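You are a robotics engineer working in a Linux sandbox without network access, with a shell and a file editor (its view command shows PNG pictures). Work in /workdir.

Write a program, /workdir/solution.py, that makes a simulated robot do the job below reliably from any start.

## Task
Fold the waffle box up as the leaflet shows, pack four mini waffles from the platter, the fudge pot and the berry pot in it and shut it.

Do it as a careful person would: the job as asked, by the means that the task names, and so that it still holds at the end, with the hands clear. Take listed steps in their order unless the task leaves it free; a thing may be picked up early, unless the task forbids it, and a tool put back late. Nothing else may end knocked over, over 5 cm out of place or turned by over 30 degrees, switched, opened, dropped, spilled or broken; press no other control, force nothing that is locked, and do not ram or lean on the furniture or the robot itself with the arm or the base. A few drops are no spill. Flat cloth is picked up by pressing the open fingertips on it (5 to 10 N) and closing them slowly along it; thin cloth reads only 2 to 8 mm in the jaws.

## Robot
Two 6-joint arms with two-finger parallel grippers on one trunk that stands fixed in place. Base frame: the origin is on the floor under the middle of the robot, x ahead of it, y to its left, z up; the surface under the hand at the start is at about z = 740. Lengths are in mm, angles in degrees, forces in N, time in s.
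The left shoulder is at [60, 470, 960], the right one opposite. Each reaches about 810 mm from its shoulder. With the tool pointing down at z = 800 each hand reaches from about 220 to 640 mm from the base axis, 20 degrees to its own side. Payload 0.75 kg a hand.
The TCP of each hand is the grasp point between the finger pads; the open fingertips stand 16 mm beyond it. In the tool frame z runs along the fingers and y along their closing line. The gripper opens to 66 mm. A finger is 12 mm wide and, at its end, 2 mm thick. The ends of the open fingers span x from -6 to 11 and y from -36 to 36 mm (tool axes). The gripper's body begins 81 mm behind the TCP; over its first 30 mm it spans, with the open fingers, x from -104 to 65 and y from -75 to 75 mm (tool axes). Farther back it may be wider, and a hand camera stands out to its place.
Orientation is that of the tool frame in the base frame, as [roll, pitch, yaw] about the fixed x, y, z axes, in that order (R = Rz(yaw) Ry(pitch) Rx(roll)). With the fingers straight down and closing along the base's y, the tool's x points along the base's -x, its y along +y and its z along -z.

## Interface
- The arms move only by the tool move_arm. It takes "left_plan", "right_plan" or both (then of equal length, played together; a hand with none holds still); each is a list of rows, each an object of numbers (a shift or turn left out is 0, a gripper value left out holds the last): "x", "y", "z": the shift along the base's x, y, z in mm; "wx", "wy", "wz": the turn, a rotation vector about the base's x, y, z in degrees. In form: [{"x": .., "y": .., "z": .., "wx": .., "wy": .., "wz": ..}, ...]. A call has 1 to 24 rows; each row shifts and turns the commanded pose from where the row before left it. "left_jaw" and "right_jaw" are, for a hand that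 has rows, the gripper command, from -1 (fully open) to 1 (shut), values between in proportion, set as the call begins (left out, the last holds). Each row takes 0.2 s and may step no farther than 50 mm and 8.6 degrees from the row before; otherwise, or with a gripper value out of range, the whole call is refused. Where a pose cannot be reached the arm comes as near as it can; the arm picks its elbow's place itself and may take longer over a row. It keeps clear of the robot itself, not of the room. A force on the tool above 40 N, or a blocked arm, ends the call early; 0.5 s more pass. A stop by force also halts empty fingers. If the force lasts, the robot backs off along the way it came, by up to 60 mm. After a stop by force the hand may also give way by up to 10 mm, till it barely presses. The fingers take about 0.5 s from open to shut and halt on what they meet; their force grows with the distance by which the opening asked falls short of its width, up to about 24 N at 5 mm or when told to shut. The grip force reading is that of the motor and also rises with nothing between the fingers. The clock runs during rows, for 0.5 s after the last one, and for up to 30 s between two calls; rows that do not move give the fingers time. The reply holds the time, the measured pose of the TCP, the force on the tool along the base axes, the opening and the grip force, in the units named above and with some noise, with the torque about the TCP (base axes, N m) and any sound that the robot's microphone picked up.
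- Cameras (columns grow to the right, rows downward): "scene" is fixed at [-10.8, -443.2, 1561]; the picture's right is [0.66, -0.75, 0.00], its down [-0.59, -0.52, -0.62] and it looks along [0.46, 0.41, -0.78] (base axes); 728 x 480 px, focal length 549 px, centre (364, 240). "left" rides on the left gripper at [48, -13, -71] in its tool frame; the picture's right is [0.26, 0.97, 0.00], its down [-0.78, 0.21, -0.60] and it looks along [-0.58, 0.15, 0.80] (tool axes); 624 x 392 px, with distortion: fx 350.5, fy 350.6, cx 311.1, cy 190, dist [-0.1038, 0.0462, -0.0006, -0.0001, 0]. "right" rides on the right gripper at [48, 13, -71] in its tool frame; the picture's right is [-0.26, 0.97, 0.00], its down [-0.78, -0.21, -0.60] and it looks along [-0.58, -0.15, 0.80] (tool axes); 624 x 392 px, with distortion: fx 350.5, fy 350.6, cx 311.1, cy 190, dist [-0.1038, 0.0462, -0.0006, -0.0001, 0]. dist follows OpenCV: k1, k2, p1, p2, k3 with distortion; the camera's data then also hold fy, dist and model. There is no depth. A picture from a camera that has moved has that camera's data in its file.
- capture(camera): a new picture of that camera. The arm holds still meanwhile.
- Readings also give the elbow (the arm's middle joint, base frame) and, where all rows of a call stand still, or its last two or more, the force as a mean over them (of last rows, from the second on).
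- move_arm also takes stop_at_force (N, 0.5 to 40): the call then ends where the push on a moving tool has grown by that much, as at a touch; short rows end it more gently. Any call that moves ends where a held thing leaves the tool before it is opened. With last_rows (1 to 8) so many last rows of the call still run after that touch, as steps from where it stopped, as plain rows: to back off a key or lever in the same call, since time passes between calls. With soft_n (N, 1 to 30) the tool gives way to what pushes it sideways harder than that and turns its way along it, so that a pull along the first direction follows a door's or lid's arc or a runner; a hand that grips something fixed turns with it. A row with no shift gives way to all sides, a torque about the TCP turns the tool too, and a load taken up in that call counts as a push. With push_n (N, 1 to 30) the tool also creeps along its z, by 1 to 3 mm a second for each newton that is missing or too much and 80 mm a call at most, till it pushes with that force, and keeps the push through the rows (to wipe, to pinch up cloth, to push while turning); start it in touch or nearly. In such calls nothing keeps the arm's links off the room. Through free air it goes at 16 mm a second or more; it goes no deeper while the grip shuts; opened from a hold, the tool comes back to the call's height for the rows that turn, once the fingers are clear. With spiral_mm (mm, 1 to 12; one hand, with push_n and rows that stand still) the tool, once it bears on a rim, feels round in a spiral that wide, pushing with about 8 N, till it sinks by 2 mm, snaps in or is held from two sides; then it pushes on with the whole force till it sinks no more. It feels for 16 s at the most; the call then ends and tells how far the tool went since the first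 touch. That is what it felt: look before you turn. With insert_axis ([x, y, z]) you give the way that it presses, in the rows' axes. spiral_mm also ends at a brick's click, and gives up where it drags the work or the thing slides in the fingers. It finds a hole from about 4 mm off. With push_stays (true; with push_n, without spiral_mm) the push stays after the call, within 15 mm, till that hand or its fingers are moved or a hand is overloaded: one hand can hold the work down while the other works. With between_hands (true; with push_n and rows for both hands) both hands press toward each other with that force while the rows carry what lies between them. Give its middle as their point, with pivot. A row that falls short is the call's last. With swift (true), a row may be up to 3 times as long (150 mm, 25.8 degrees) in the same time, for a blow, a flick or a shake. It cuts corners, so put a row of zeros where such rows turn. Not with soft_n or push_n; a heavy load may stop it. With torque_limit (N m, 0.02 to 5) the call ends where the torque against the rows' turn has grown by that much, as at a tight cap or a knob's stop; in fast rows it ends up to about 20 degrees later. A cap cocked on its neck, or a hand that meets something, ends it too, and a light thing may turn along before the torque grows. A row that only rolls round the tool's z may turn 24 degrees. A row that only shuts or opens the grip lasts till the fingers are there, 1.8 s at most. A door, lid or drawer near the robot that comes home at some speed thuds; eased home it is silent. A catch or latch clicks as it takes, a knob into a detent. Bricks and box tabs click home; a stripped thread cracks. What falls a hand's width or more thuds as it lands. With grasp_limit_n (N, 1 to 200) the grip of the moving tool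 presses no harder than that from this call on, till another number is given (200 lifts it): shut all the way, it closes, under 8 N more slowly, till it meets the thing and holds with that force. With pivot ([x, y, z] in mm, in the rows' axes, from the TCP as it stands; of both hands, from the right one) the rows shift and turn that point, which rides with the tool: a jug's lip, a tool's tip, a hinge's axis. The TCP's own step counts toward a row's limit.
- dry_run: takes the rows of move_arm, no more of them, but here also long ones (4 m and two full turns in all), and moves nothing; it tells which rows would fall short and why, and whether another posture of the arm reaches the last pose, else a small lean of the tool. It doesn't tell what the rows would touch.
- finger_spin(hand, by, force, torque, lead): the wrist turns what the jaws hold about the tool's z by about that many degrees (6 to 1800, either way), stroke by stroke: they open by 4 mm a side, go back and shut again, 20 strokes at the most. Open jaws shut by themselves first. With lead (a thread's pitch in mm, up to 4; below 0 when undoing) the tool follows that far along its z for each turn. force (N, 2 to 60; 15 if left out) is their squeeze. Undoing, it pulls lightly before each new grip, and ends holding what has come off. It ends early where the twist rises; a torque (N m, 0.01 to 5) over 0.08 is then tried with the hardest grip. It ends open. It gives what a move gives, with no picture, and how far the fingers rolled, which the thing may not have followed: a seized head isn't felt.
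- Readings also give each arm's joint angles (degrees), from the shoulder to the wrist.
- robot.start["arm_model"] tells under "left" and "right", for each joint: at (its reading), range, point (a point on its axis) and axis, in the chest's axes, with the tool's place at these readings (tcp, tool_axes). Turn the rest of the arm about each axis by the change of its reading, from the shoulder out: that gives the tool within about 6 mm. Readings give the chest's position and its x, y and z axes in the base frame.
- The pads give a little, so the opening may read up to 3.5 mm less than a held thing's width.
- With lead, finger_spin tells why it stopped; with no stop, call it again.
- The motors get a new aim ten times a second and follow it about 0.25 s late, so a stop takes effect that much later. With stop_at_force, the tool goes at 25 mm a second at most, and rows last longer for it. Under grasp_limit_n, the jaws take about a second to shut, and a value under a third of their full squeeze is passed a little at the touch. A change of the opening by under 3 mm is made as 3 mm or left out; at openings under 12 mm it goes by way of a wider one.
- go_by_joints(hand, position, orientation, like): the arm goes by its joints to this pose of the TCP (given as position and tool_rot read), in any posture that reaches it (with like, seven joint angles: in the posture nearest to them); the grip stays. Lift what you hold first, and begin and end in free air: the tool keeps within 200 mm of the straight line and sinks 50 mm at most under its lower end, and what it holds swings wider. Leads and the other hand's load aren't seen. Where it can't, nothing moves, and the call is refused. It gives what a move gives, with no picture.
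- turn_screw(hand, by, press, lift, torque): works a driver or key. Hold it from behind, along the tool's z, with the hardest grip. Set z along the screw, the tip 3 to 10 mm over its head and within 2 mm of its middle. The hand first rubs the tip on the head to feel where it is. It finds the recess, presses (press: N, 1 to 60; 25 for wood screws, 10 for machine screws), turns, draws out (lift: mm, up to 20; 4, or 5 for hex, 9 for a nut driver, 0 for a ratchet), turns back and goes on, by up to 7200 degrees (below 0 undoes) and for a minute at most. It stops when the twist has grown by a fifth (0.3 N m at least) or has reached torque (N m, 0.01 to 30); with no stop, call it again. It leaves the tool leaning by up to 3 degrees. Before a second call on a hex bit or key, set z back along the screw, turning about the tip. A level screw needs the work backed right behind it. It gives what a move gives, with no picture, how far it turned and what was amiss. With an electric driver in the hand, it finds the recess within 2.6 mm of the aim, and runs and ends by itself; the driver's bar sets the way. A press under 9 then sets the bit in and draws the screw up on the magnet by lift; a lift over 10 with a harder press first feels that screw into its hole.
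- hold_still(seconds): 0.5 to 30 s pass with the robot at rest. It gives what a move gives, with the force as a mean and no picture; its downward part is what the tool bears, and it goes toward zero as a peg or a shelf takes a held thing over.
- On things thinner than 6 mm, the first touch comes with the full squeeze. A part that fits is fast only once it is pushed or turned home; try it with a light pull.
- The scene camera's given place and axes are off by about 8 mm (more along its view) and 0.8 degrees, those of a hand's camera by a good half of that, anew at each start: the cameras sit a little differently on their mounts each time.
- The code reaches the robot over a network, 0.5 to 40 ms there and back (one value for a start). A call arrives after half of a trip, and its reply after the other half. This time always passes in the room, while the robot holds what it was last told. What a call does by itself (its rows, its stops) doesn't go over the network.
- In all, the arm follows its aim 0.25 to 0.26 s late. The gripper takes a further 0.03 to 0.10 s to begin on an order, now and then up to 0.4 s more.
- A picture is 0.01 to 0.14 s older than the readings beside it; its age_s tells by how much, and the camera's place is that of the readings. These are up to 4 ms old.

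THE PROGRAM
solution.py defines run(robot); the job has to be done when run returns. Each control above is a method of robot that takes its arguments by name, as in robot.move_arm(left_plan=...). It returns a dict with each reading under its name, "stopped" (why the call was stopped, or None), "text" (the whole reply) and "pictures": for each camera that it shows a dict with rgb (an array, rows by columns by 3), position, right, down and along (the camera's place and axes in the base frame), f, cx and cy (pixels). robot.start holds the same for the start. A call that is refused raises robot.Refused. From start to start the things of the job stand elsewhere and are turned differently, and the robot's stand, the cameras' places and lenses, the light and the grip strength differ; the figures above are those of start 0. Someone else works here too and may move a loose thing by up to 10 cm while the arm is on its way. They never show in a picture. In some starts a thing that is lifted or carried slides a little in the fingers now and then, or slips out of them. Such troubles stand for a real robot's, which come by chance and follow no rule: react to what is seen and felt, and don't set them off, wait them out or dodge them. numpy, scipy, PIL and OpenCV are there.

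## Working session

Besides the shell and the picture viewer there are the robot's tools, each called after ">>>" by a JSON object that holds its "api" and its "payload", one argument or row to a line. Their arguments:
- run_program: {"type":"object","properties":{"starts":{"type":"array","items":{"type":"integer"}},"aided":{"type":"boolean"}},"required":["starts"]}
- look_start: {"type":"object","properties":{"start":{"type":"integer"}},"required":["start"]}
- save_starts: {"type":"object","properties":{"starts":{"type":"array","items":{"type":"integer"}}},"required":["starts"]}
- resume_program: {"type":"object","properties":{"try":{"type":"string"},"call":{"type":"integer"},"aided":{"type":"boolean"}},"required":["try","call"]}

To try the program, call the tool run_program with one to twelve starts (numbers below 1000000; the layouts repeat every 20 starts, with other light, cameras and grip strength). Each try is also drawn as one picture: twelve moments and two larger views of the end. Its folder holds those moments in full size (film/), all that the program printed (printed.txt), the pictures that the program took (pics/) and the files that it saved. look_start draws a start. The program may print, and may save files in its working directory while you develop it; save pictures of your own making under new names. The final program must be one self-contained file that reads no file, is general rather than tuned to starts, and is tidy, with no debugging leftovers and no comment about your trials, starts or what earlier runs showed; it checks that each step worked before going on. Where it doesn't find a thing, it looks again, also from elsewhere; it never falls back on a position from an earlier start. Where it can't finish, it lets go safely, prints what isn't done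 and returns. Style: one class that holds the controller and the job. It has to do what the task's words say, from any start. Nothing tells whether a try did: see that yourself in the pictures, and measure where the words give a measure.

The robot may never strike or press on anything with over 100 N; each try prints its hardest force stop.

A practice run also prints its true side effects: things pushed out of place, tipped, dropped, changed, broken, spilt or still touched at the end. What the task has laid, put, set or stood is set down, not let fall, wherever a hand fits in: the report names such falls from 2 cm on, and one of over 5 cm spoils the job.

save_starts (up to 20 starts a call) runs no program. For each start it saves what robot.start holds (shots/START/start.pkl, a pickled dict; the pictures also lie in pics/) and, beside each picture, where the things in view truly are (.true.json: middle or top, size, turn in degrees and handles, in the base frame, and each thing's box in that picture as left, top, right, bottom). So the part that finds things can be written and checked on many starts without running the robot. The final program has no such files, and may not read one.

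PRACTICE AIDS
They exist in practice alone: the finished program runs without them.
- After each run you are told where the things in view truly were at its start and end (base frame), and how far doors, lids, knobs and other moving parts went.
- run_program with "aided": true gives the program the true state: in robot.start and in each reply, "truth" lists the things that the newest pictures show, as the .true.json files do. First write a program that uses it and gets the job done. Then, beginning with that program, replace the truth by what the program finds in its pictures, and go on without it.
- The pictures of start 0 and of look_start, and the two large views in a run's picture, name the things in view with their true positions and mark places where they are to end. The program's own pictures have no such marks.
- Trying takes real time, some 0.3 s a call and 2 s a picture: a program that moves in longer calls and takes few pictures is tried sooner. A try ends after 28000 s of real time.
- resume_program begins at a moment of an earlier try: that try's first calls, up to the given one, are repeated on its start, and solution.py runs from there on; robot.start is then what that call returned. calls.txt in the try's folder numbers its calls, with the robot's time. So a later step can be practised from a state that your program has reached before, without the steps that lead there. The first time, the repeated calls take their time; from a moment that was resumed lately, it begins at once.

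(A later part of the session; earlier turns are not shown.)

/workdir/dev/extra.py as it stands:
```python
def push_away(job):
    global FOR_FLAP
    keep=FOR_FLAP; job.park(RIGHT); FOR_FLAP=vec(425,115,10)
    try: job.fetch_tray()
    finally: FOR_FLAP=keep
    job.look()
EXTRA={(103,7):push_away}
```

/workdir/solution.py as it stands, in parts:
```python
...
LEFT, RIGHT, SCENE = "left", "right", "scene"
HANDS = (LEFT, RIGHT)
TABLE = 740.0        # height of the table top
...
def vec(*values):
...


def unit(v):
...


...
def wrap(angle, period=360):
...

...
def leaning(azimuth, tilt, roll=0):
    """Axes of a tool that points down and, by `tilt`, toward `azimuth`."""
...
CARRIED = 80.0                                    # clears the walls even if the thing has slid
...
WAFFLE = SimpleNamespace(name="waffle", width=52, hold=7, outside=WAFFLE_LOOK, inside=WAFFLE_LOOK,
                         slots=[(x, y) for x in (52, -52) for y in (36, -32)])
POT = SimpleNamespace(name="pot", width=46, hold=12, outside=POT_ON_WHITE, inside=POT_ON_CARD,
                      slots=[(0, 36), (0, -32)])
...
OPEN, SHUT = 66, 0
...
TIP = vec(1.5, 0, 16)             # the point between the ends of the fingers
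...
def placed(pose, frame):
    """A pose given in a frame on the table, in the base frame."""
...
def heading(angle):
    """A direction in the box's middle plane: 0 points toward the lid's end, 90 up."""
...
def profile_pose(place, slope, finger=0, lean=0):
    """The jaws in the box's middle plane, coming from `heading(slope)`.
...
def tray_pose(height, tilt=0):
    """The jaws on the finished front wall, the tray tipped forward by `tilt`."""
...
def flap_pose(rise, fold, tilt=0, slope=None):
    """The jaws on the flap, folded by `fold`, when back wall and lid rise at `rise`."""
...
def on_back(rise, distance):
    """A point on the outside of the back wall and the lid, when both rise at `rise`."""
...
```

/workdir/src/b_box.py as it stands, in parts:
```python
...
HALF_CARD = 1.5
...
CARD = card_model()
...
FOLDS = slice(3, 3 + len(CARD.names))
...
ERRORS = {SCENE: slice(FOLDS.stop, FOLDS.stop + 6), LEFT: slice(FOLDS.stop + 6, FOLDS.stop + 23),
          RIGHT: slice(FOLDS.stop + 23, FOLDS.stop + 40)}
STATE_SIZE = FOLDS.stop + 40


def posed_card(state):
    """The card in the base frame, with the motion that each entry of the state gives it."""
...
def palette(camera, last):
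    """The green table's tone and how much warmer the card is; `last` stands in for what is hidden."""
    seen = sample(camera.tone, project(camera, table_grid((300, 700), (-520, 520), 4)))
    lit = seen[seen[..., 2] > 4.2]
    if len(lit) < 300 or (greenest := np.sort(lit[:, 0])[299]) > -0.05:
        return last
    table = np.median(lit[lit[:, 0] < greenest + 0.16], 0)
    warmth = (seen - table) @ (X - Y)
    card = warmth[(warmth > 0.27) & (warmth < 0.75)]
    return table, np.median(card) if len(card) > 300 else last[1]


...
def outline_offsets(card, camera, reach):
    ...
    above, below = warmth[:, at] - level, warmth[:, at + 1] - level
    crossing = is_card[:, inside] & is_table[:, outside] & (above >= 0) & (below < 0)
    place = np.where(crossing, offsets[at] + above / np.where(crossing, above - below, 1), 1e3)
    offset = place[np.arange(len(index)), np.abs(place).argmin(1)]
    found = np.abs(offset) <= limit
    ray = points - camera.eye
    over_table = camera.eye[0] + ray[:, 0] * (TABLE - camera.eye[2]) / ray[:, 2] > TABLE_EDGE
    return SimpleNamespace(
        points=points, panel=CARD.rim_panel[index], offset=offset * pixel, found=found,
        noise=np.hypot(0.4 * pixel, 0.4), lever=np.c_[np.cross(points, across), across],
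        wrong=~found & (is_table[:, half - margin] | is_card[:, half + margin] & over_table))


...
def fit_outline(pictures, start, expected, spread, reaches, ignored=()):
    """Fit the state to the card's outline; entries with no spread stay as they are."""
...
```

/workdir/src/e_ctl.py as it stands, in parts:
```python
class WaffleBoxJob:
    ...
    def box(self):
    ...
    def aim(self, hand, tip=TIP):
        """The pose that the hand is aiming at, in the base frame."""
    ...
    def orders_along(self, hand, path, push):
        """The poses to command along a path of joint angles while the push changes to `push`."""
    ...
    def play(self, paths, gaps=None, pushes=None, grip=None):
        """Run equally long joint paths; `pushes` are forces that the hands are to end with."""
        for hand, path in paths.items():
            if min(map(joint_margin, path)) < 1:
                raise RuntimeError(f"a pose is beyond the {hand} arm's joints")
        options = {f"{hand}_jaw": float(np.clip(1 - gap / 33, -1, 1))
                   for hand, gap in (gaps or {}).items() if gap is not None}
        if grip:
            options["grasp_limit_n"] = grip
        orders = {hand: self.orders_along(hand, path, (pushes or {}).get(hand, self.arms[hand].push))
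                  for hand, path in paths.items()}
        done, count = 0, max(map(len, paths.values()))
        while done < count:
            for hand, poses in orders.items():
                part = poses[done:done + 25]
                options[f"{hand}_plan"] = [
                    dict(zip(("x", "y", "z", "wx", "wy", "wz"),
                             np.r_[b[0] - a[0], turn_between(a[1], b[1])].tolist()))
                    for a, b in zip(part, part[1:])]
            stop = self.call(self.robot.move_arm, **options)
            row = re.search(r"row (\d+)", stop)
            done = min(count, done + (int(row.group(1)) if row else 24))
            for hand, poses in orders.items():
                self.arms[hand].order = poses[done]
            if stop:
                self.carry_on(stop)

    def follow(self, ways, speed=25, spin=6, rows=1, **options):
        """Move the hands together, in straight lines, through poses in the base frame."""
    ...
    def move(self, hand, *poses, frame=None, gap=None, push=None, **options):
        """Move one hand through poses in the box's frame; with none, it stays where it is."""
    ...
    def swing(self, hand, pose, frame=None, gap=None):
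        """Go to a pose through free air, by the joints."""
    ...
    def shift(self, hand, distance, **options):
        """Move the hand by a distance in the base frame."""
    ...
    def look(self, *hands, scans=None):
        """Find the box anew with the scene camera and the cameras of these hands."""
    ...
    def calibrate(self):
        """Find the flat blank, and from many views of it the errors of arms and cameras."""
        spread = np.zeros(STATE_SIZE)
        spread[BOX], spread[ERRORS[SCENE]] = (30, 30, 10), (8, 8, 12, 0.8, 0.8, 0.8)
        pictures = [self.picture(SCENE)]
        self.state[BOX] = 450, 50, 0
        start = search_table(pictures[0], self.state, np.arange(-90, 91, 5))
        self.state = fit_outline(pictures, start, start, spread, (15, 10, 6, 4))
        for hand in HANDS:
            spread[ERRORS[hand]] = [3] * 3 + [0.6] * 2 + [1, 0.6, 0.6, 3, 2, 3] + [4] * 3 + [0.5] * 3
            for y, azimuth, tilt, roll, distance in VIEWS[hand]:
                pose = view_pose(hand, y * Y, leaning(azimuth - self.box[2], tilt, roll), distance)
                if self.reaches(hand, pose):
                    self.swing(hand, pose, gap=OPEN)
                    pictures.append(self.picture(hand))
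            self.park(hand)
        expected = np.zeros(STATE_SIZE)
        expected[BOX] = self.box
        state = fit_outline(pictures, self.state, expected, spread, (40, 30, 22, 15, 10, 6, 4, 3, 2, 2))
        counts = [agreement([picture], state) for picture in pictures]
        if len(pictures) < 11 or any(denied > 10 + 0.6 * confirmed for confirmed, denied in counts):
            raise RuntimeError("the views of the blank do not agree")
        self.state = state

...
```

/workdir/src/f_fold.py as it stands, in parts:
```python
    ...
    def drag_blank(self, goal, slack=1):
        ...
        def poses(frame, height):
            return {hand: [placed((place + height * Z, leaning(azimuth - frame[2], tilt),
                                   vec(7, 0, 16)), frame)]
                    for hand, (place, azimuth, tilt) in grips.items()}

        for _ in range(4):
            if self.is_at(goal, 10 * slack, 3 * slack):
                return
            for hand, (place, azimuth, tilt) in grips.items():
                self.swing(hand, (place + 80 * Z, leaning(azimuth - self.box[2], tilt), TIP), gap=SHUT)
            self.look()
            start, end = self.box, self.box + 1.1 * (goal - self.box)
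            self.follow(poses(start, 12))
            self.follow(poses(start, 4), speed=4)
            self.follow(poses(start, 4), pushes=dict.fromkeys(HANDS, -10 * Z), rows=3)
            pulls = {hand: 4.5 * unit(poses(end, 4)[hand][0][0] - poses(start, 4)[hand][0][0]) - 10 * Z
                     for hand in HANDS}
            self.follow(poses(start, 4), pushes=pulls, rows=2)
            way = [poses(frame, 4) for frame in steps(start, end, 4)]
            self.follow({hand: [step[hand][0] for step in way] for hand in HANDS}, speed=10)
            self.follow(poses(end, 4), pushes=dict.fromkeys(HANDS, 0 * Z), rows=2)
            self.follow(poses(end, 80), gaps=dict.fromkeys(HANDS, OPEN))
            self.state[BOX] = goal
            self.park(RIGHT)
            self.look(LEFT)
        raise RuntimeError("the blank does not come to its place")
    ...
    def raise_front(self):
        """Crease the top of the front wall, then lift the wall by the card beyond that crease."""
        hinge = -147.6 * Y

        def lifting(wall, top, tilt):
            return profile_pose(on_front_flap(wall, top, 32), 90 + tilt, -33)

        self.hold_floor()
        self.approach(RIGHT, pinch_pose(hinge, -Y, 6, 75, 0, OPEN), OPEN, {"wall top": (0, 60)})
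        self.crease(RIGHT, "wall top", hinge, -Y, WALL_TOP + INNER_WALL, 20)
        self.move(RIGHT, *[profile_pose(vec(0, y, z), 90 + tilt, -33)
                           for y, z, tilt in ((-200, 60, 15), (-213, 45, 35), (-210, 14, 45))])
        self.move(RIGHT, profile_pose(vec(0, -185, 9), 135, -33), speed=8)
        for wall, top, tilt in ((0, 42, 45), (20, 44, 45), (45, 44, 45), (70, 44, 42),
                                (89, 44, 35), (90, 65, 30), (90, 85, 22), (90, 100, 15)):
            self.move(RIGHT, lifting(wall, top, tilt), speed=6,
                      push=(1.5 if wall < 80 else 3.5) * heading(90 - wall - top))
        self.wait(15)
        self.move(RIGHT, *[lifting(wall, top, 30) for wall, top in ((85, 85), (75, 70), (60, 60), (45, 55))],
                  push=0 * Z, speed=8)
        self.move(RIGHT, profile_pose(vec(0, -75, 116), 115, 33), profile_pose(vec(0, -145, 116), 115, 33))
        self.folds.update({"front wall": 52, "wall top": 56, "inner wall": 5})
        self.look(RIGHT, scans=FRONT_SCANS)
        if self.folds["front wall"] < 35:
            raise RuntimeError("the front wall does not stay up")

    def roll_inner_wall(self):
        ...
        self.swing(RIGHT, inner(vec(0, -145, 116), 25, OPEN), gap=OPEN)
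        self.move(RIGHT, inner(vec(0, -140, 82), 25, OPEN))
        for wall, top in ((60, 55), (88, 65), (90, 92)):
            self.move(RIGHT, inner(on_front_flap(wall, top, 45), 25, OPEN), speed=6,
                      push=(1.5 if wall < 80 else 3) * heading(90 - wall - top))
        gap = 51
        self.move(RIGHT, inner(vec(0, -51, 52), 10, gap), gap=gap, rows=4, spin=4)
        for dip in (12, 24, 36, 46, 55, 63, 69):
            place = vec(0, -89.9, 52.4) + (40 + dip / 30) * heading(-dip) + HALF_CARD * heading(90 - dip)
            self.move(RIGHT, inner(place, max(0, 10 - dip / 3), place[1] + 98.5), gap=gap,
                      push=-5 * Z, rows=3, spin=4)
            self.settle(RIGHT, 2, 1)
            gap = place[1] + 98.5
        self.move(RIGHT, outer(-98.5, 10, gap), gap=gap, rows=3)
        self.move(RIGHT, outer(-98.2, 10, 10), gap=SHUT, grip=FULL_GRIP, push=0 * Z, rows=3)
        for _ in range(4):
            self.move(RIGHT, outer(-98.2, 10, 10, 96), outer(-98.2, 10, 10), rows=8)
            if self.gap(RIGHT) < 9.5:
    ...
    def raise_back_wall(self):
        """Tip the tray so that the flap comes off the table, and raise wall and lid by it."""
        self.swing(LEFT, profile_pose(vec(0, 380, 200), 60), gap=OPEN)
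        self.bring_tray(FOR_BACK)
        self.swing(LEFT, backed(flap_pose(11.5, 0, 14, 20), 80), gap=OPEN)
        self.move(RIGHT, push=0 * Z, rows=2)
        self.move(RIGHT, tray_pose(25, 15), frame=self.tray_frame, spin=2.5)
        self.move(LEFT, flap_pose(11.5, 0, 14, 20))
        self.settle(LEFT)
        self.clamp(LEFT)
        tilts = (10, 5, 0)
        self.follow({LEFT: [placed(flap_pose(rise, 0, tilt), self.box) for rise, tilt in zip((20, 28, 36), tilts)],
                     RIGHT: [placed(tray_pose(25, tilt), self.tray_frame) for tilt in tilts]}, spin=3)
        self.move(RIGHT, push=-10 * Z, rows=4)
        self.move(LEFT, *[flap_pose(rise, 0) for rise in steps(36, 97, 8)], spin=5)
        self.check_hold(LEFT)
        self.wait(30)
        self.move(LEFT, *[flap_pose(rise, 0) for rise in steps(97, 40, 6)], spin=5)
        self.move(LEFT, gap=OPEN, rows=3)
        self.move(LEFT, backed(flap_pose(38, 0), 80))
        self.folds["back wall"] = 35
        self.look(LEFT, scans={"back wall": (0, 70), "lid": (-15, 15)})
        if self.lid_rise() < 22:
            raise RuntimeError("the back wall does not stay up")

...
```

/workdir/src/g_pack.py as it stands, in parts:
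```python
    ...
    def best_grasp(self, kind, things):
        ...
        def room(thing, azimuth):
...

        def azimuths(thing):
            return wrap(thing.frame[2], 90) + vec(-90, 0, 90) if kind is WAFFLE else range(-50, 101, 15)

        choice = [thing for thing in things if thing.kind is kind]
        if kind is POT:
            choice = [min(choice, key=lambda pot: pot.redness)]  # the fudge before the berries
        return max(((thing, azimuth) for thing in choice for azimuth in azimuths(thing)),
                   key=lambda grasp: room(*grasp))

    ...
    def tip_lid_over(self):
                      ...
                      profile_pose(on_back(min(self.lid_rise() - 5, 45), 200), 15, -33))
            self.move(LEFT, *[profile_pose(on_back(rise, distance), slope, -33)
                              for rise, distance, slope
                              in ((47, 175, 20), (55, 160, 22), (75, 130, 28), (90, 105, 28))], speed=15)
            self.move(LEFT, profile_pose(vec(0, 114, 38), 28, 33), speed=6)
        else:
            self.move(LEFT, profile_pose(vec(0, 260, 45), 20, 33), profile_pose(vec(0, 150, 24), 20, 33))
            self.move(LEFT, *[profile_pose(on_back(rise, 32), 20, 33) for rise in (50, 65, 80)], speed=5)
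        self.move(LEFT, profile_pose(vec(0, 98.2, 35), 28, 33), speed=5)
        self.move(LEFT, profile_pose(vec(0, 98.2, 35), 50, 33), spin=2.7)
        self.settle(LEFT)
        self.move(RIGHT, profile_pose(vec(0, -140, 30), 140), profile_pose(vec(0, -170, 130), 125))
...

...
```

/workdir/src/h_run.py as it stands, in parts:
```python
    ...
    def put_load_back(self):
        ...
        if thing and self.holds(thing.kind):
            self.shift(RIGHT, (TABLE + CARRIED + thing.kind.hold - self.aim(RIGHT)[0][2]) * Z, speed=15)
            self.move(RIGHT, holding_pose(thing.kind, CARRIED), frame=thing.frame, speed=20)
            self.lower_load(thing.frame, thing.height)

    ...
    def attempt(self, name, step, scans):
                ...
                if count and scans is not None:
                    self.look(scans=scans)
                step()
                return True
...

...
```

```bash
cd /workdir; cp -r src /tmp/src_112; python3 - <<'E'
def rep(p,a,b):
    s=open(p).read(); assert s.count(a)==1,(p,a,s.count(a)); open(p,'w').write(s.replace(a,b))
rep('src/b_box.py','''"""The green table's tone and how much warmer the card is; `last` stands in for what is hidden."""''','''"""The green table's tone and how much warmer the card is; if hidden, as in `last`."""''')
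rep('src/b_box.py','points=points, panel=CARD.rim_panel[index]','panel=CARD.rim_panel[index]')
rep('src/e_ctl.py','''        orders = {hand: self.orders_along(hand, path, (pushes or {}).get(hand, self.arms[hand].push))
                  for hand, path in paths.items()}''','''        pushes = {hand: self.arms[hand].push for hand in paths} | (pushes or {})
        orders = {hand: self.orders_along(hand, path, pushes[hand]) for hand, path in paths.items()}''')
rep('src/e_ctl.py','''            spread[ERRORS[hand]] = [3] * 3 + [0.6] * 2 + [1, 0.6, 0.6, 3, 2, 3] + [4] * 3 + [0.5] * 3
''','''            spread[ERRORS[hand]] = ARM_SPREAD
''')
rep('src/e_ctl.py','(30, 30, 10), (8, 8, 12, 0.8, 0.8, 0.8)','(30, 30, 10), SCENE_SPREAD')
rep('src/b_box.py','''STATE_SIZE = FOLDS.stop + 40
''','''STATE_SIZE = FOLDS.stop + 40
SCENE_SPREAD = (8, 8, 12, 0.8, 0.8, 0.8)
ARM_SPREAD = (3, 3, 3, 0.6, 0.6, 1, 0.6, 0.6, 3, 2, 3, 4, 4, 4, 0.5, 0.5, 0.5)
''')
rep('src/e_ctl.py','''        state = fit_outline(pictures, self.state, expected, spread, (40, 30, 22, 15, 10, 6, 4, 3, 2, 2))
''','''        state = fit_outline(pictures, self.state, expected, spread,
                            (40, 30, 22, 15, 10, 6, 4, 3, 2, 2))
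''')
rep('src/f_fold.py','''                self.swing(hand, (place + 80 * Z, leaning(azimuth - self.box[2], tilt), TIP), gap=SHUT)
''','''                axes = leaning(azimuth - self.box[2], tilt)
                self.swing(hand, (place + 80 * Z, axes, TIP), gap=SHUT)
''')
rep('src/f_fold.py','''            pulls = {hand: 4.5 * unit(poses(end, 4)[hand][0][0] - poses(start, 4)[hand][0][0]) - 10 * Z
                     for hand in HANDS}
''','''            ahead = {hand: poses(end, 4)[hand][0][0] - poses(start, 4)[hand][0][0] for hand in HANDS}
            pulls = {hand: 4.5 * unit(ahead[hand]) - 10 * Z for hand in HANDS}
'''.replace("ahead = {hand: poses(end, 4)[hand][0][0] - poses(start, 4)[hand][0][0] for hand in HANDS}","ahead = {hand: poses(end, 4)[hand][0][0] - poses(start, 4)[hand][0][0]\n                     for hand in HANDS}"))
rep('src/f_fold.py','''        self.move(RIGHT, *[lifting(wall, top, 30) for wall, top in ((85, 85), (75, 70), (60, 60), (45, 55))],
                  push=0 * Z, speed=8)
        self.move(RIGHT, profile_pose(vec(0, -75, 116), 115, 33), profile_pose(vec(0, -145, 116), 115, 33))
''','''        easing = (85, 85), (75, 70), (60, 60), (45, 55)
        self.move(RIGHT, *[lifting(wall, top, 30) for wall, top in easing], push=0 * Z, speed=8)
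        self.move(RIGHT, *[profile_pose(vec(0, y, 116), 115, 33) for y in (-75, -145)])
''')
rep('src/f_fold.py','''            place = vec(0, -89.9, 52.4) + (40 + dip / 30) * heading(-dip) + HALF_CARD * heading(90 - dip)
''','''            place = (vec(0, -89.9, 52.4) + (40 + dip / 30) * heading(-dip)
                     + HALF_CARD * heading(90 - dip))
''')
rep('src/f_fold.py','''        tilts = (10, 5, 0)
        self.follow({LEFT: [placed(flap_pose(rise, 0, tilt), self.box) for rise, tilt in zip((20, 28, 36), tilts)],
                     RIGHT: [placed(tray_pose(25, tilt), self.tray_frame) for tilt in tilts]}, spin=3)
''','''        way = (20, 10), (28, 5), (36, 0)
        self.follow({LEFT: [placed(flap_pose(rise, 0, tilt), self.box) for rise, tilt in way],
                     RIGHT: [placed(tray_pose(25, tilt), self.tray_frame) for _, tilt in way]},
                    spin=3)
''')
rep('src/g_pack.py','''            return wrap(thing.frame[2], 90) + vec(-90, 0, 90) if kind is WAFFLE else range(-50, 101, 15)
''','''            if kind is POT:
                return range(-50, 101, 15)
            return wrap(thing.frame[2], 90) + vec(-90, 0, 90)
''')
rep('src/g_pack.py','''            self.move(LEFT, *[profile_pose(on_back(rise, distance), slope, -33)
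                              for rise, distance, slope
                              in ((47, 175, 20), (55, 160, 22), (75, 130, 28), (90, 105, 28))], speed=15)
''','''            way = (47, 175, 20), (55, 160, 22), (75, 130, 28), (90, 105, 28)
            self.move(LEFT, *[profile_pose(on_back(rise, distance), slope, -33)
                              for rise, distance, slope in way], speed=15)
''')
rep('src/g_pack.py','''            self.move(LEFT, profile_pose(vec(0, 260, 45), 20, 33), profile_pose(vec(0, 150, 24), 20, 33))
            self.move(LEFT, *[profile_pose(on_back(rise, 32), 20, 33) for rise in (50, 65, 80)], speed=5)
''','''            self.move(LEFT, profile_pose(vec(0, 260, 45), 20, 33),
                      profile_pose(vec(0, 150, 24), 20, 33))
            self.move(LEFT, *[profile_pose(on_back(rise, 32), 20, 33) for rise in (50, 65, 80)],
                      speed=5)
''')
rep('src/h_run.py','''            self.shift(RIGHT, (TABLE + CARRIED + thing.kind.hold - self.aim(RIGHT)[0][2]) * Z, speed=15)
''','''            rise = TABLE + CARRIED + thing.kind.hold - self.aim(RIGHT)[0][2]
            self.shift(RIGHT, rise * Z, speed=15)
''')
rep('src/h_run.py','''                    self.look(scans=scans)
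''','''                    self.look(*HANDS[:count - 1], scans=scans)
''')
E
awk 'length>100{print FILENAME":"FNR": "length}' src/*.py; python3 --version; grep -n "\.points" dev/*.py | head -5; echo 'EXTRA={}' > dev/extra.py; python3 dev/build.py dev; python3 -m pyflakes solution.py 2>&1 | head
```

```text
Python 3.13.15
dev/u5.py:5:    for u,f,w,o in zip(project(cam,e.points),e.found,e.wrong,e.offset):
dev/u6.py:20:        px=np.linalg.norm(e.points[u]-cam.eye,axis=1)/350
dev/u6.py:21:        row[:,n+18]=px; row[:,n+19]=1; row[:,n+20]=lv[:,5]; row[:,n+21]=((e.points[u]-[*ref[:2],740])*lv[:,3:]).sum(1)/1000
dev/u7.py:12:        for pt,pa,r,lv in zip(e.points[u],e.panel[u],b-A@x,e.lever[u]):
dev/u8.py:11:        links=np.array([np.r_[0*X,unit(d)] for d in np.diff(arm.points[1:4],axis=0)])
1864 lines
python3.13: No module named pyflakes
```

>>> {"api": "run_program", "payload": {
  "starts": [112,113,114,115,116,117,118,119,120,121,122,123],
  "aided": true
}}

```text
start 112: the program ran to its end; ended at 1471 s after 839 calls; force stops 0; side effects: none; picture: runs/113_start112/film.png
truly, at the start (base frame, mm): waffle box middle [449.0, 68.0, 741.0], turned -27.0 degrees; mini waffle middle [426.0, -326.0, 758.0], turned -93.0 degrees; waffle box inside top [449.0, 70.0, 743.0], turned -27.0 degrees; mini waffle middle [341.0, -316.0, 758.0], turned -99.0 degrees; mini waffle middle [350.0, -233.0, 758.0], turned -94.0 degrees; mini waffle middle [435.0, -242.0, 758.0], turned -98.0 degrees; fudge pot middle [521.0, -252.0, 764.0], turned -87.0 degrees; berry pot middle [512.0, -335.0, 764.0], turned -107.0 degrees; waffle box left front ear middle [288.0, 13.0, 741.0], turned to -0.0 degrees (shut 90.0, open 0.0); waffle box wall top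 middle [379.0, -66.0, 741.0], turned to -0.0 degrees (shut 90.0, open 0.0); waffle box front wall middle [393.0, -41.0, 741.0], turned to -0.0 degrees (shut 90.0, open 0.0); waffle box inner wall middle [366.0, -92.0, 741.0], turned to 0.0 degrees (shut 90.0, open 0.0); platter middle [430.0, -284.0, 744.0], turned -96.0 degrees; waffle box left side middle [345.0, 122.0, 741.0], turned to 0.0 degrees (shut 90.0, open 0.0); waffle box right front ear middle [496.0, -94.0, 741.0], turned to -0.0 degrees (shut 90.0, open 0.0); waffle box right side middle [553.0, 14.0, 741.0], turned to 0.0 degrees (shut 90.0, open 0.0)
truly, at the end (base frame, mm): waffle box middle [373.0, -30.0, 741.0], turned 3.0 degrees; mini waffle middle [423.0, 7.0, 753.0], turned -86.0 degrees; waffle box inside top [373.0, -28.0, 743.0], turned 3.0 degrees; mini waffle middle [428.0, -61.0, 753.0], turned -86.0 degrees; mini waffle middle [319.0, 2.0, 753.0], turned -87.0 degrees; mini waffle middle [324.0, -65.0, 753.0], turned -86.0 degrees; fudge pot middle [467.0, -252.0, 764.0], turned -87.0 degrees; berry pot middle [512.0, -335.0, 764.0], turned -107.0 degrees; waffle box lid flap middle [358.0, 254.0, 899.0], turned to 60.4 degrees (shut 90.0, open 0.0); waffle box lid middle [362.0, 182.0, 825.0], turned to -0.9 degrees (shut 90.0, open 0.0); waffle box left lid wing middle [275.0, 169.0, 843.0], turned to 90.0 degrees (shut 90.0, open 0.0); waffle box right lid wing middle [449.0, 178.0, 843.0], turned to 89.9 degrees (shut 90.0, open 0.0); platter middle [430.0, -284.0, 744.0], turned -96.0 degrees; waffle box wall top middle [377.0, -123.0, 793.0], turned to 89.1 degrees (shut 90.0, open 0.0); waffle box front wall middle [378.0, -127.0, 767.0], turned to 89.4 degrees (shut 90.0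, open 0.0); waffle box inner wall middle [377.0, -120.0, 768.0], turned to 90.1 degrees (shut 90.0, open 0.0)
truly, parts that move: waffle box left front ear turns from 90 (shut) to 0 (open) degrees: -0 at the start, -18.4 to 147.2 on the way, 89.6 at the end; waffle box wall top turns from 90 (shut) to 0 (open) degrees: -0 at the start, -0 to 97.5 on the way, 89.1 at the end; waffle box front wall turns from 90 (shut) to 0 (open) degrees: -0 at the start, -0.2 to 90.4 on the way, 89.4 at the end; waffle box inner wall turns from 90 (shut) to 0 (open) degrees: 0 at the start, -1.5 to 108.4 on the way, 90.1 at the end; waffle box left side turns from 90 (shut) to 0 (open) degrees: 0 at the start, 0 to 144.2 on the way, 90.6 at the end; waffle box right front ear turns from 90 (shut) to 0 (open) degrees: -0 at the start, -19.3 to 145.5 on the way, 89.6 at the end; waffle box right side turns from 90 (shut) to 0 (open) degrees: 0 at the start, 0 to 144.5 on the way, 89.9 at the end; waffle box left lid wing turns from 90 (shut) to 0 (open) degrees: 0 at the start, -2 to 150.4 on the way, 90 at the end
While trying to pack a pot: the pot is no longer where it was.
While trying to pack a pot: the pot is no longer where it was.
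While trying to pack a pot: the pot is no longer where it was.
While trying to pack a pot: the pot is no longer where it was.
GAVE UP 17 pack a pot

start 113: the program ran to its end; ended at 1428 s after 808 calls; force stops 0; side effects: none; picture: runs/113_start113/film.png
truly, at the start (base frame, mm): waffle box middle [448.0, 97.0, 741.0], turned -8.0 degrees; mini waffle middle [378.0, -224.0, 758.0], turned -106.0 degrees; waffle box inside top [449.0, 99.0, 743.0], turned -8.0 degrees; mini waffle middle [460.0, -250.0, 758.0], turned -110.0 degrees; mini waffle middle [352.0, -304.0, 758.0], turned -111.0 degrees; mini waffle middle [434.0, -330.0, 758.0], turned -105.0 degrees; fudge pot middle [542.0, -277.0, 764.0], turned -99.0 degrees; berry pot middle [516.0, -357.0, 764.0], turned -119.0 degrees; waffle box left front ear middle [316.0, -9.0, 741.0], turned to -0.0 degrees (shut 90.0, open 0.0); waffle box left side middle [332.0, 112.0, 741.0], turned to 0.0 degrees (shut 90.0, open 0.0); waffle box front wall middle [432.0, -24.0, 741.0], turned to -0.0 degrees (shut 90.0, open 0.0); waffle box wall top middle [429.0, -53.0, 741.0], turned to -0.0 degrees (shut 90.0, open 0.0); waffle box inner wall middle [425.0, -81.0, 741.0], turned to 0.0 degrees (shut 90.0, open 0.0); waffle box left back ear middle [348.0, 233.0, 741.0], turned to 0.0 degrees (shut 90.0, open 0.0); waffle box right front ear middle [548.0, -40.0, 741.0], turned to -0.0 degrees (shut 90.0, open 0.0); platter middle [446.0, -290.0, 744.0], turned -108.0 degrees
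truly, at the end (base frame, mm): waffle box middle [370.0, -28.0, 741.0], turned 3.0 degrees; mini waffle middle [421.0, 11.0, 753.0], turned -86.0 degrees; waffle box inside top [370.0, -27.0, 743.0], turned 3.0 degrees; mini waffle middle [427.0, -58.0, 753.0], turned -86.0 degrees; mini waffle middle [317.0, 3.0, 753.0], turned -86.0 degrees; mini waffle middle [324.0, -66.0, 753.0], turned -86.0 degrees; fudge pot middle [542.0, -277.0, 764.0], turned -99.0 degrees; berry pot middle [516.0, -357.0, 764.0], turned -119.0 degrees; waffle box lid flap middle [353.0, 257.0, 898.0], turned to 60.4 degrees (shut 90.0, open 0.0); waffle box lid middle [358.0, 184.0, 824.0], turned to -0.9 degrees (shut 90.0, open 0.0); waffle box left lid wing middle [271.0, 170.0, 843.0], turned to 90.0 degrees (shut 90.0, open 0.0); waffle box right lid wing middle [445.0, 181.0, 843.0], turned to 90.2 degrees (shut 90.0, open 0.0); platter middle [446.0, -290.0, 744.0], turned -108.0 degrees; waffle box wall top middle [376.0, -122.0, 793.0], turned to 87.2 degrees (shut 90.0, open 0.0); waffle box front wall middle [376.0, -125.0, 767.0], turned to 89.4 degrees (shut 90.0, open 0.0); waffle box inner wall middle [376.0, -118.0, 768.0], turned to 92.0 degrees (shut 90.0, open 0.0)
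truly, parts that move: waffle box left front ear turns from 90 (shut) to 0 (open) degrees: -0 at the start, -18.9 to 147.2 on the way, 89.6 at the end; waffle box left side turns from 90 (shut) to 0 (open) degrees: 0 at the start, 0 to 144.4 on the way, 89.9 at the end; waffle box front wall turns from 90 (shut) to 0 (open) degrees: -0 at the start, -0.3 to 90.4 on the way, 89.4 at the end; waffle box wall top turns from 90 (shut) to 0 (open) degrees: -0 at the start, -0 to 97.5 on the way, 87.2 at the end; waffle box inner wall turns from 90 (shut) to 0 (open) degrees: 0 at the start, -1.5 to 109.2 on the way, 92 at the end; waffle box left back ear turns from 90 (shut) to 0 (open) degrees: 0 at the start, -19.2 to 146.6 on the way, 87.5 at the end; waffle box right front ear turns from 90 (shut) to 0 (open) degrees: -0 at the start, -19.3 to 146.3 on the way, 89.6 at the end; waffle box left lid wing turns from 90 (shut) to 0 (open) degrees: 0 at the start, -1.7 to 150.4 on the way, 90 at the end
While trying to pack a pot: the pot is no longer where it was.
While trying to pack a pot: the pot is no longer where it was.
While trying to pack a pot: the pot is no longer where it was.
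While trying to pack a pot: the pot is no longer where it was.
GAVE UP 17 pack a pot

start 114: the program ran to its end; ended at 1773 s after 987 calls; force stops 0; side effects: none; picture: runs/113_start114/film.png
truly, at the start (base frame, mm): waffle box middle [436.0, 101.0, 741.0], turned -7.0 degrees; mini waffle middle [437.0, -352.0, 758.0], turned -81.0 degrees; waffle box inside top [437.0, 102.0, 743.0], turned -7.0 degrees; mini waffle middle [521.0, -334.0, 758.0], turned -75.0 degrees; mini waffle middle [419.0, -270.0, 758.0], turned -76.0 degrees; mini waffle middle [503.0, -252.0, 758.0], turned -80.0 degrees; fudge pot middle [587.0, -234.0, 764.0], turned -69.0 degrees; berry pot middle [605.0, -316.0, 764.0], turned -89.0 degrees; waffle box left front ear middle [306.0, -7.0, 741.0], turned to -0.0 degrees (shut 90.0, open 0.0); waffle box left side middle [320.0, 115.0, 741.0], turned to 0.0 degrees (shut 90.0, open 0.0); waffle box front wall middle [422.0, -21.0, 741.0], turned to -0.0 degrees (shut 90.0, open 0.0); waffle box wall top middle [418.0, -49.0, 741.0], turned to -0.0 degrees (shut 90.0, open 0.0); waffle box inner wall middle [415.0, -78.0, 741.0], turned to 0.0 degrees (shut 90.0, open 0.0); platter middle [511.0, -293.0, 744.0], turned -78.0 degrees; waffle box right front ear middle [538.0, -35.0, 741.0], turned to -0.0 degrees (shut 90.0, open 0.0); waffle box left back ear middle [335.0, 236.0, 741.0], turned to 0.0 degrees (shut 90.0, open 0.0)
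truly, at the end (base frame, mm): waffle box middle [360.0, -33.0, 741.0], turned 3.0 degrees; mini waffle middle [411.0, 6.0, 753.0], turned -87.0 degrees; waffle box inside top [360.0, -32.0, 743.0], turned 3.0 degrees; mini waffle middle [415.0, -61.0, 753.0], turned -87.0 degrees; mini waffle middle [307.0, 0.0, 753.0], turned -87.0 degrees; mini waffle middle [311.0, -69.0, 753.0], turned -87.0 degrees; fudge pot middle [587.0, -234.0, 764.0], turned -69.0 degrees; berry pot middle [605.0, -316.0, 764.0], turned -89.0 degrees; waffle box lid flap middle [345.0, 251.0, 899.0], turned to 61.1 degrees (shut 90.0, open 0.0); waffle box lid middle [349.0, 179.0, 825.0], turned to -0.7 degrees (shut 90.0, open 0.0); waffle box left lid wing middle [263.0, 165.0, 843.0], turned to 89.8 degrees (shut 90.0, open 0.0); waffle box right lid wing middle [437.0, 175.0, 843.0], turned to 89.7 degrees (shut 90.0, open 0.0); platter middle [511.0, -293.0, 744.0], turned -78.0 degrees; waffle box wall top middle [365.0, -127.0, 793.0], turned to 88.5 degrees (shut 90.0, open 0.0); waffle box front wall middle [366.0, -130.0, 767.0], turned to 89.4 degrees (shut 90.0, open 0.0); waffle box inner wall middle [365.0, -123.0, 768.0], turned to 90.7 degrees (shut 90.0, open 0.0)
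truly, parts that move: waffle box left front ear turns from 90 (shut) to 0 (open) degrees: -0 at the start, -17.7 to 146.6 on the way, 89.6 at the end; waffle box left side turns from 90 (shut) to 0 (open) degrees: 0 at the start, 0 to 143.9 on the way, 90.9 at the end; waffle box front wall turns from 90 (shut) to 0 (open) degrees: -0 at the start, -0.2 to 90.4 on the way, 89.4 at the end; waffle box wall top turns from 90 (shut) to 0 (open) degrees: -0 at the start, -0 to 98.1 on the way, 88.5 at the end; waffle box inner wall turns from 90 (shut) to 0 (open) degrees: 0 at the start, -1.5 to 102.9 on the way, 90.7 at the end; waffle box right front ear turns from 90 (shut) to 0 (open) degrees: -0 at the start, -18.1 to 148.1 on the way, 89.6 at the end; waffle box left back ear turns from 90 (shut) to 0 (open) degrees: 0 at the start, -18 to 146.7 on the way, 87.6 at the end; waffle box left lid wing turns from 90 (shut) to 0 (open) degrees: 0 at the start, -3.1 to 150.1 on the way, 89.8 at the end
While trying to find the blank: the views of the blank do not agree.
While trying to find the blank: the views of the blank do not agree.
While trying to find the blank: the views of the blank do not agree.
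While trying to pack a pot: the pot is no longer where it was.
While trying to pack a pot: the pot is no longer where it was.
While trying to pack a pot: the pot is no longer where it was.
While trying to pack a pot: the pot is no longer where it was.
GAVE UP 17 pack a pot

start 115: the program ran to its end; ended at 1519 s after 854 calls; force stops 0; side effects: none; picture: runs/113_start115/film.png
truly, at the start (base frame, mm): waffle box middle [442.0, 75.0, 741.0], turned 2.0 degrees; mini waffle middle [392.0, -329.0, 758.0], turned -98.0 degrees; waffle box inside top [442.0, 77.0, 743.0], turned 2.0 degrees; mini waffle middle [477.0, -337.0, 758.0], turned -92.0 degrees; mini waffle middle [399.0, -245.0, 758.0], turned -93.0 degrees; mini waffle middle [485.0, -253.0, 758.0], turned -97.0 degrees; fudge pot middle [571.0, -261.0, 764.0], turned -86.0 degrees; berry pot middle [563.0, -345.0, 764.0], turned -106.0 degrees; waffle box left front ear middle [330.0, -52.0, 741.0], turned to -0.0 degrees (shut 90.0, open 0.0); waffle box left side middle [325.0, 70.0, 741.0], turned to 0.0 degrees (shut 90.0, open 0.0); waffle box front wall middle [446.0, -47.0, 741.0], turned to -0.0 degrees (shut 90.0, open 0.0); waffle box wall top middle [448.0, -76.0, 741.0], turned to -0.0 degrees (shut 90.0, open 0.0); waffle box inner wall middle [449.0, -105.0, 741.0], turned to 0.0 degrees (shut 90.0, open 0.0); waffle box left back ear middle [320.0, 192.0, 741.0], turned to 0.0 degrees (shut 90.0, open 0.0); waffle box right front ear middle [563.0, -43.0, 741.0], turned to -0.0 degrees (shut 90.0, open 0.0); waffle box back wall middle [437.0, 197.0, 741.0], turned to -0.0 degrees (shut 90.0, open 0.0)
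truly, at the end (base frame, mm): waffle box wall top middle [368.0, -128.0, 793.0], turned to 89.6 degrees (shut 90.0, open 0.0); waffle box front wall middle [368.0, -132.0, 767.0], turned to 89.4 degrees (shut 90.0, open 0.0); waffle box back wall middle [356.0, 63.0, 767.0], turned to 87.5 degrees (shut 90.0, open 0.0); waffle box inner wall middle [368.0, -125.0, 767.0], turned to 89.6 degrees (shut 90.0, open 0.0); waffle box lid flap middle [367.0, -120.0, 771.0], turned to 87.1 degrees (shut 90.0, open 0.0); platter middle [480.0, -295.0, 744.0], turned -95.0 degrees; waffle box lid middle [362.0, -28.0, 792.0], turned to 92.5 degrees (shut 90.0, open 0.0); waffle box right lid wing middle [449.0, -26.0, 772.0], turned to 88.8 degrees (shut 90.0, open 0.0); waffle box left lid wing middle [275.0, -37.0, 772.0], turned to 89.4 degrees (shut 90.0, open 0.0); waffle box right side middle [454.0, -29.0, 767.0], turned to 89.3 degrees (shut 90.0, open 0.0); waffle box left side middle [271.0, -41.0, 767.0], turned to 90.0 degrees (shut 90.0, open 0.0); waffle box leaflet middle [781.0, 83.0, 873.0], turned -81.0 degrees
truly, parts that move: waffle box left front ear turns from 90 (shut) to 0 (open) degrees: -0 at the start, -18.3 to 147.2 on the way, 89.6 at the end; waffle box left side turns from 90 (shut) to 0 (open) degrees: 0 at the start, 0 to 144.2 on the way, 90 at the end; waffle box front wall turns from 90 (shut) to 0 (open) degrees: -0 at the start, -0.2 to 90.7 on the way, 89.4 at the end; waffle box wall top turns from 90 (shut) to 0 (open) degrees: -0 at the start, -0 to 98.3 on the way, 89.6 at the end; waffle box inner wall turns from 90 (shut) to 0 (open) degrees: 0 at the start, -1.4 to 104.9 on the way, 89.6 at the end; waffle box left back ear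 turns from 90 (shut) to 0 (open) degrees: 0 at the start, -18.7 to 146.6 on the way, 90 at the end; waffle box right front ear turns from 90 (shut) to 0 (open) degrees: -0 at the start, -18.2 to 147.6 on the way, 89.6 at the end; waffle box back wall turns from 90 (shut) to 0 (open) degrees: -0 at the start, -0.7 to 90.5 on the way, 87.5 at the end
done

start 116: the program ran to its end; ended at 1454 s after 823 calls; force stops 0; side effects: none; picture: runs/113_start116/film.png
truly, at the start (base frame, mm): waffle box middle [414.0, 75.0, 741.0], turned -21.0 degrees; mini waffle middle [528.0, -243.0, 758.0], turned -101.0 degrees; waffle box inside top [415.0, 76.0, 743.0], turned -21.0 degrees; mini waffle middle [443.0, -230.0, 758.0], turned -97.0 degrees; mini waffle middle [431.0, -313.0, 758.0], turned -102.0 degrees; mini waffle middle [516.0, -326.0, 758.0], turned -96.0 degrees; fudge pot middle [613.0, -256.0, 764.0], turned -90.0 degrees; berry pot middle [601.0, -339.0, 764.0], turned -110.0 degrees; waffle box left front ear middle [261.0, 3.0, 741.0], turned to -0.0 degrees (shut 90.0, open 0.0); waffle box front wall middle [370.0, -39.0, 741.0], turned to -0.0 degrees (shut 90.0, open 0.0); waffle box wall top middle [359.0, -66.0, 741.0], turned to -0.0 degrees (shut 90.0, open 0.0); waffle box left side middle [305.0, 117.0, 741.0], turned to 0.0 degrees (shut 90.0, open 0.0); waffle box inner wall middle [349.0, -93.0, 741.0], turned to 0.0 degrees (shut 90.0, open 0.0); platter middle [521.0, -285.0, 744.0], turned -99.0 degrees; waffle box right front ear middle [479.0, -82.0, 741.0], turned to -0.0 degrees (shut 90.0, open 0.0); waffle box left back ear middle [350.0, 231.0, 741.0], turned to 0.0 degrees (shut 90.0, open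 0.0)
truly, at the end (base frame, mm): waffle box middle [365.0, -31.0, 741.0], turned 4.0 degrees; mini waffle middle [416.0, 11.0, 753.0], turned -86.0 degrees; waffle box inside top [365.0, -29.0, 743.0], turned 4.0 degrees; mini waffle middle [419.0, -58.0, 753.0], turned -86.0 degrees; mini waffle middle [308.0, 2.0, 753.0], turned -86.0 degrees; mini waffle middle [313.0, -66.0, 753.0], turned -86.0 degrees; fudge pot middle [613.0, -256.0, 764.0], turned -90.0 degrees; berry pot middle [601.0, -339.0, 764.0], turned -110.0 degrees; waffle box lid flap middle [348.0, 251.0, 901.0], turned to 60.8 degrees (shut 90.0, open 0.0); waffle box lid middle [352.0, 180.0, 826.0], turned to -0.8 degrees (shut 90.0, open 0.0); waffle box left lid wing middle [266.0, 166.0, 845.0], turned to 90.3 degrees (shut 90.0, open 0.0); waffle box right lid wing middle [440.0, 177.0, 845.0], turned to 89.3 degrees (shut 90.0, open 0.0); platter middle [521.0, -285.0, 744.0], turned -99.0 degrees; waffle box wall top middle [371.0, -124.0, 793.0], turned to 89.7 degrees (shut 90.0, open 0.0); waffle box front wall middle [371.0, -127.0, 767.0], turned to 89.4 degrees (shut 90.0, open 0.0); waffle box back wall middle [358.0, 86.0, 757.0], turned to 36.9 degrees (shut 90.0, open 0.0)
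truly, parts that move: waffle box left front ear turns from 90 (shut) to 0 (open) degrees: -0 at the start, -17.9 to 146.8 on the way, 89.6 at the end; waffle box front wall turns from 90 (shut) to 0 (open) degrees: -0 at the start, -0.2 to 90.6 on the way, 89.4 at the end; waffle box wall top turns from 90 (shut) to 0 (open) degrees: -0 at the start, -0 to 98.4 on the way, 89.7 at the end; waffle box left side turns from 90 (shut) to 0 (open) degrees: 0 at the start, 0 to 144 on the way, 90.2 at the end; waffle box inner wall turns from 90 (shut) to 0 (open) degrees: 0 at the start, -1.5 to 101.5 on the way, 89.5 at the end; waffle box right front ear turns from 90 (shut) to 0 (open) degrees: -0 at the start, -18 to 146.3 on the way, 89.6 at the end; waffle box left back ear turns from 90 (shut) to 0 (open) degrees: 0 at the start, -18.2 to 146.9 on the way, 87.7 at the end; waffle box left lid wing turns from 90 (shut) to 0 (open) degrees: 0 at the start, -0.5 to 150.9 on the way, 90.3 at the end
While trying to pack a pot: the pot is no longer where it was.
While trying to pack a pot: the pot is no longer where it was.
While trying to pack a pot: the pot is no longer where it was.
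While trying to pack a pot: the pot is no longer where it was.
GAVE UP 17 pack a pot

start 117: the program ran to its end; ended at 1433 s after 801 calls; force stops 0; side effects: none; picture: runs/113_start117/film.png
truly, at the start (base frame, mm): waffle box middle [410.0, 70.0, 741.0], turned 1.0 degrees; mini waffle middle [436.0, -335.0, 758.0], turned -104.0 degrees; waffle box inside top [410.0, 72.0, 743.0], turned 1.0 degrees; mini waffle middle [379.0, -229.0, 758.0], turned -105.0 degrees; mini waffle middle [461.0, -254.0, 758.0], turned -109.0 degrees; mini waffle middle [354.0, -309.0, 758.0], turned -110.0 degrees; fudge pot middle [543.0, -280.0, 764.0], turned -98.0 degrees; berry pot middle [518.0, -360.0, 764.0], turned -118.0 degrees; waffle box left front ear middle [295.0, -55.0, 741.0], turned to -0.0 degrees (shut 90.0, open 0.0); waffle box left side middle [293.0, 68.0, 741.0], turned to 0.0 degrees (shut 90.0, open 0.0); waffle box front wall middle [412.0, -52.0, 741.0], turned to -0.0 degrees (shut 90.0, open 0.0); waffle box wall top middle [413.0, -81.0, 741.0], turned to -0.0 degrees (shut 90.0, open 0.0); waffle box inner wall middle [413.0, -110.0, 741.0], turned to 0.0 degrees (shut 90.0, open 0.0); platter middle [448.0, -294.0, 744.0], turned -107.0 degrees; waffle box left back ear middle [291.0, 189.0, 741.0], turned to 0.0 degrees (shut 90.0, open 0.0); waffle box back wall middle [407.0, 192.0, 741.0], turned to -0.0 degrees (shut 90.0, open 0.0)
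truly, at the end (base frame, mm): waffle box middle [364.0, -27.0, 741.0], turned 3.0 degrees; mini waffle middle [415.0, 9.0, 753.0], turned -87.0 degrees; waffle box inside top [364.0, -25.0, 743.0], turned 3.0 degrees; mini waffle middle [417.0, -58.0, 753.0], turned -87.0 degrees; mini waffle middle [311.0, 4.0, 753.0], turned -87.0 degrees; mini waffle middle [312.0, -64.0, 753.0], turned -87.0 degrees; fudge pot middle [543.0, -280.0, 764.0], turned -98.0 degrees; berry pot middle [518.0, -360.0, 764.0], turned -118.0 degrees; waffle box lid flap middle [351.0, 256.0, 900.0], turned to 60.9 degrees (shut 90.0, open 0.0); waffle box lid middle [354.0, 185.0, 826.0], turned to -0.7 degrees (shut 90.0, open 0.0); waffle box left lid wing middle [268.0, 172.0, 844.0], turned to 90.4 degrees (shut 90.0, open 0.0); waffle box right lid wing middle [441.0, 180.0, 844.0], turned to 90.0 degrees (shut 90.0, open 0.0); platter middle [448.0, -294.0, 744.0], turned -107.0 degrees; waffle box wall top middle [368.0, -120.0, 793.0], turned to 89.0 degrees (shut 90.0, open 0.0); waffle box front wall middle [368.0, -124.0, 767.0], turned to 89.4 degrees (shut 90.0, open 0.0); waffle box back wall middle [358.0, 90.0, 757.0], turned to 36.7 degrees (shut 90.0, open 0.0)
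truly, parts that move: waffle box left front ear turns from 90 (shut) to 0 (open) degrees: -0 at the start, -19.2 to 146.1 on the way, 89.6 at the end; waffle box left side turns from 90 (shut) to 0 (open) degrees: 0 at the start, 0 to 144.5 on the way, 90.3 at the end; waffle box front wall turns from 90 (shut) to 0 (open) degrees: -0 at the start, -0.2 to 90.6 on the way, 89.4 at the end; waffle box wall top turns from 90 (shut) to 0 (open) degrees: -0 at the start, -0 to 98.5 on the way, 89 at the end; waffle box inner wall turns from 90 (shut) to 0 (open) degrees: 0 at the start, -1.4 to 110 on the way, 90.2 at the end; waffle box left back ear turns from 90 (shut) to 0 (open) degrees: 0 at the start, -19.6 to 146.6 on the way, 87.5 at the end; waffle box back wall turns from 90 (shut) to 0 (open) degrees: -0 at the start, -1.2 to 36.7 on the way, 36.7 at the end; waffle box lid flap turns from 90 (shut) to 0 (open) degrees: 0 at the start, -27 to 103.7 on the way, 60.9 at the end
While trying to pack a pot: the pot is no longer where it was.
While trying to pack a pot: the pot is no longer where it was.
While trying to pack a pot: the pot is no longer where it was.
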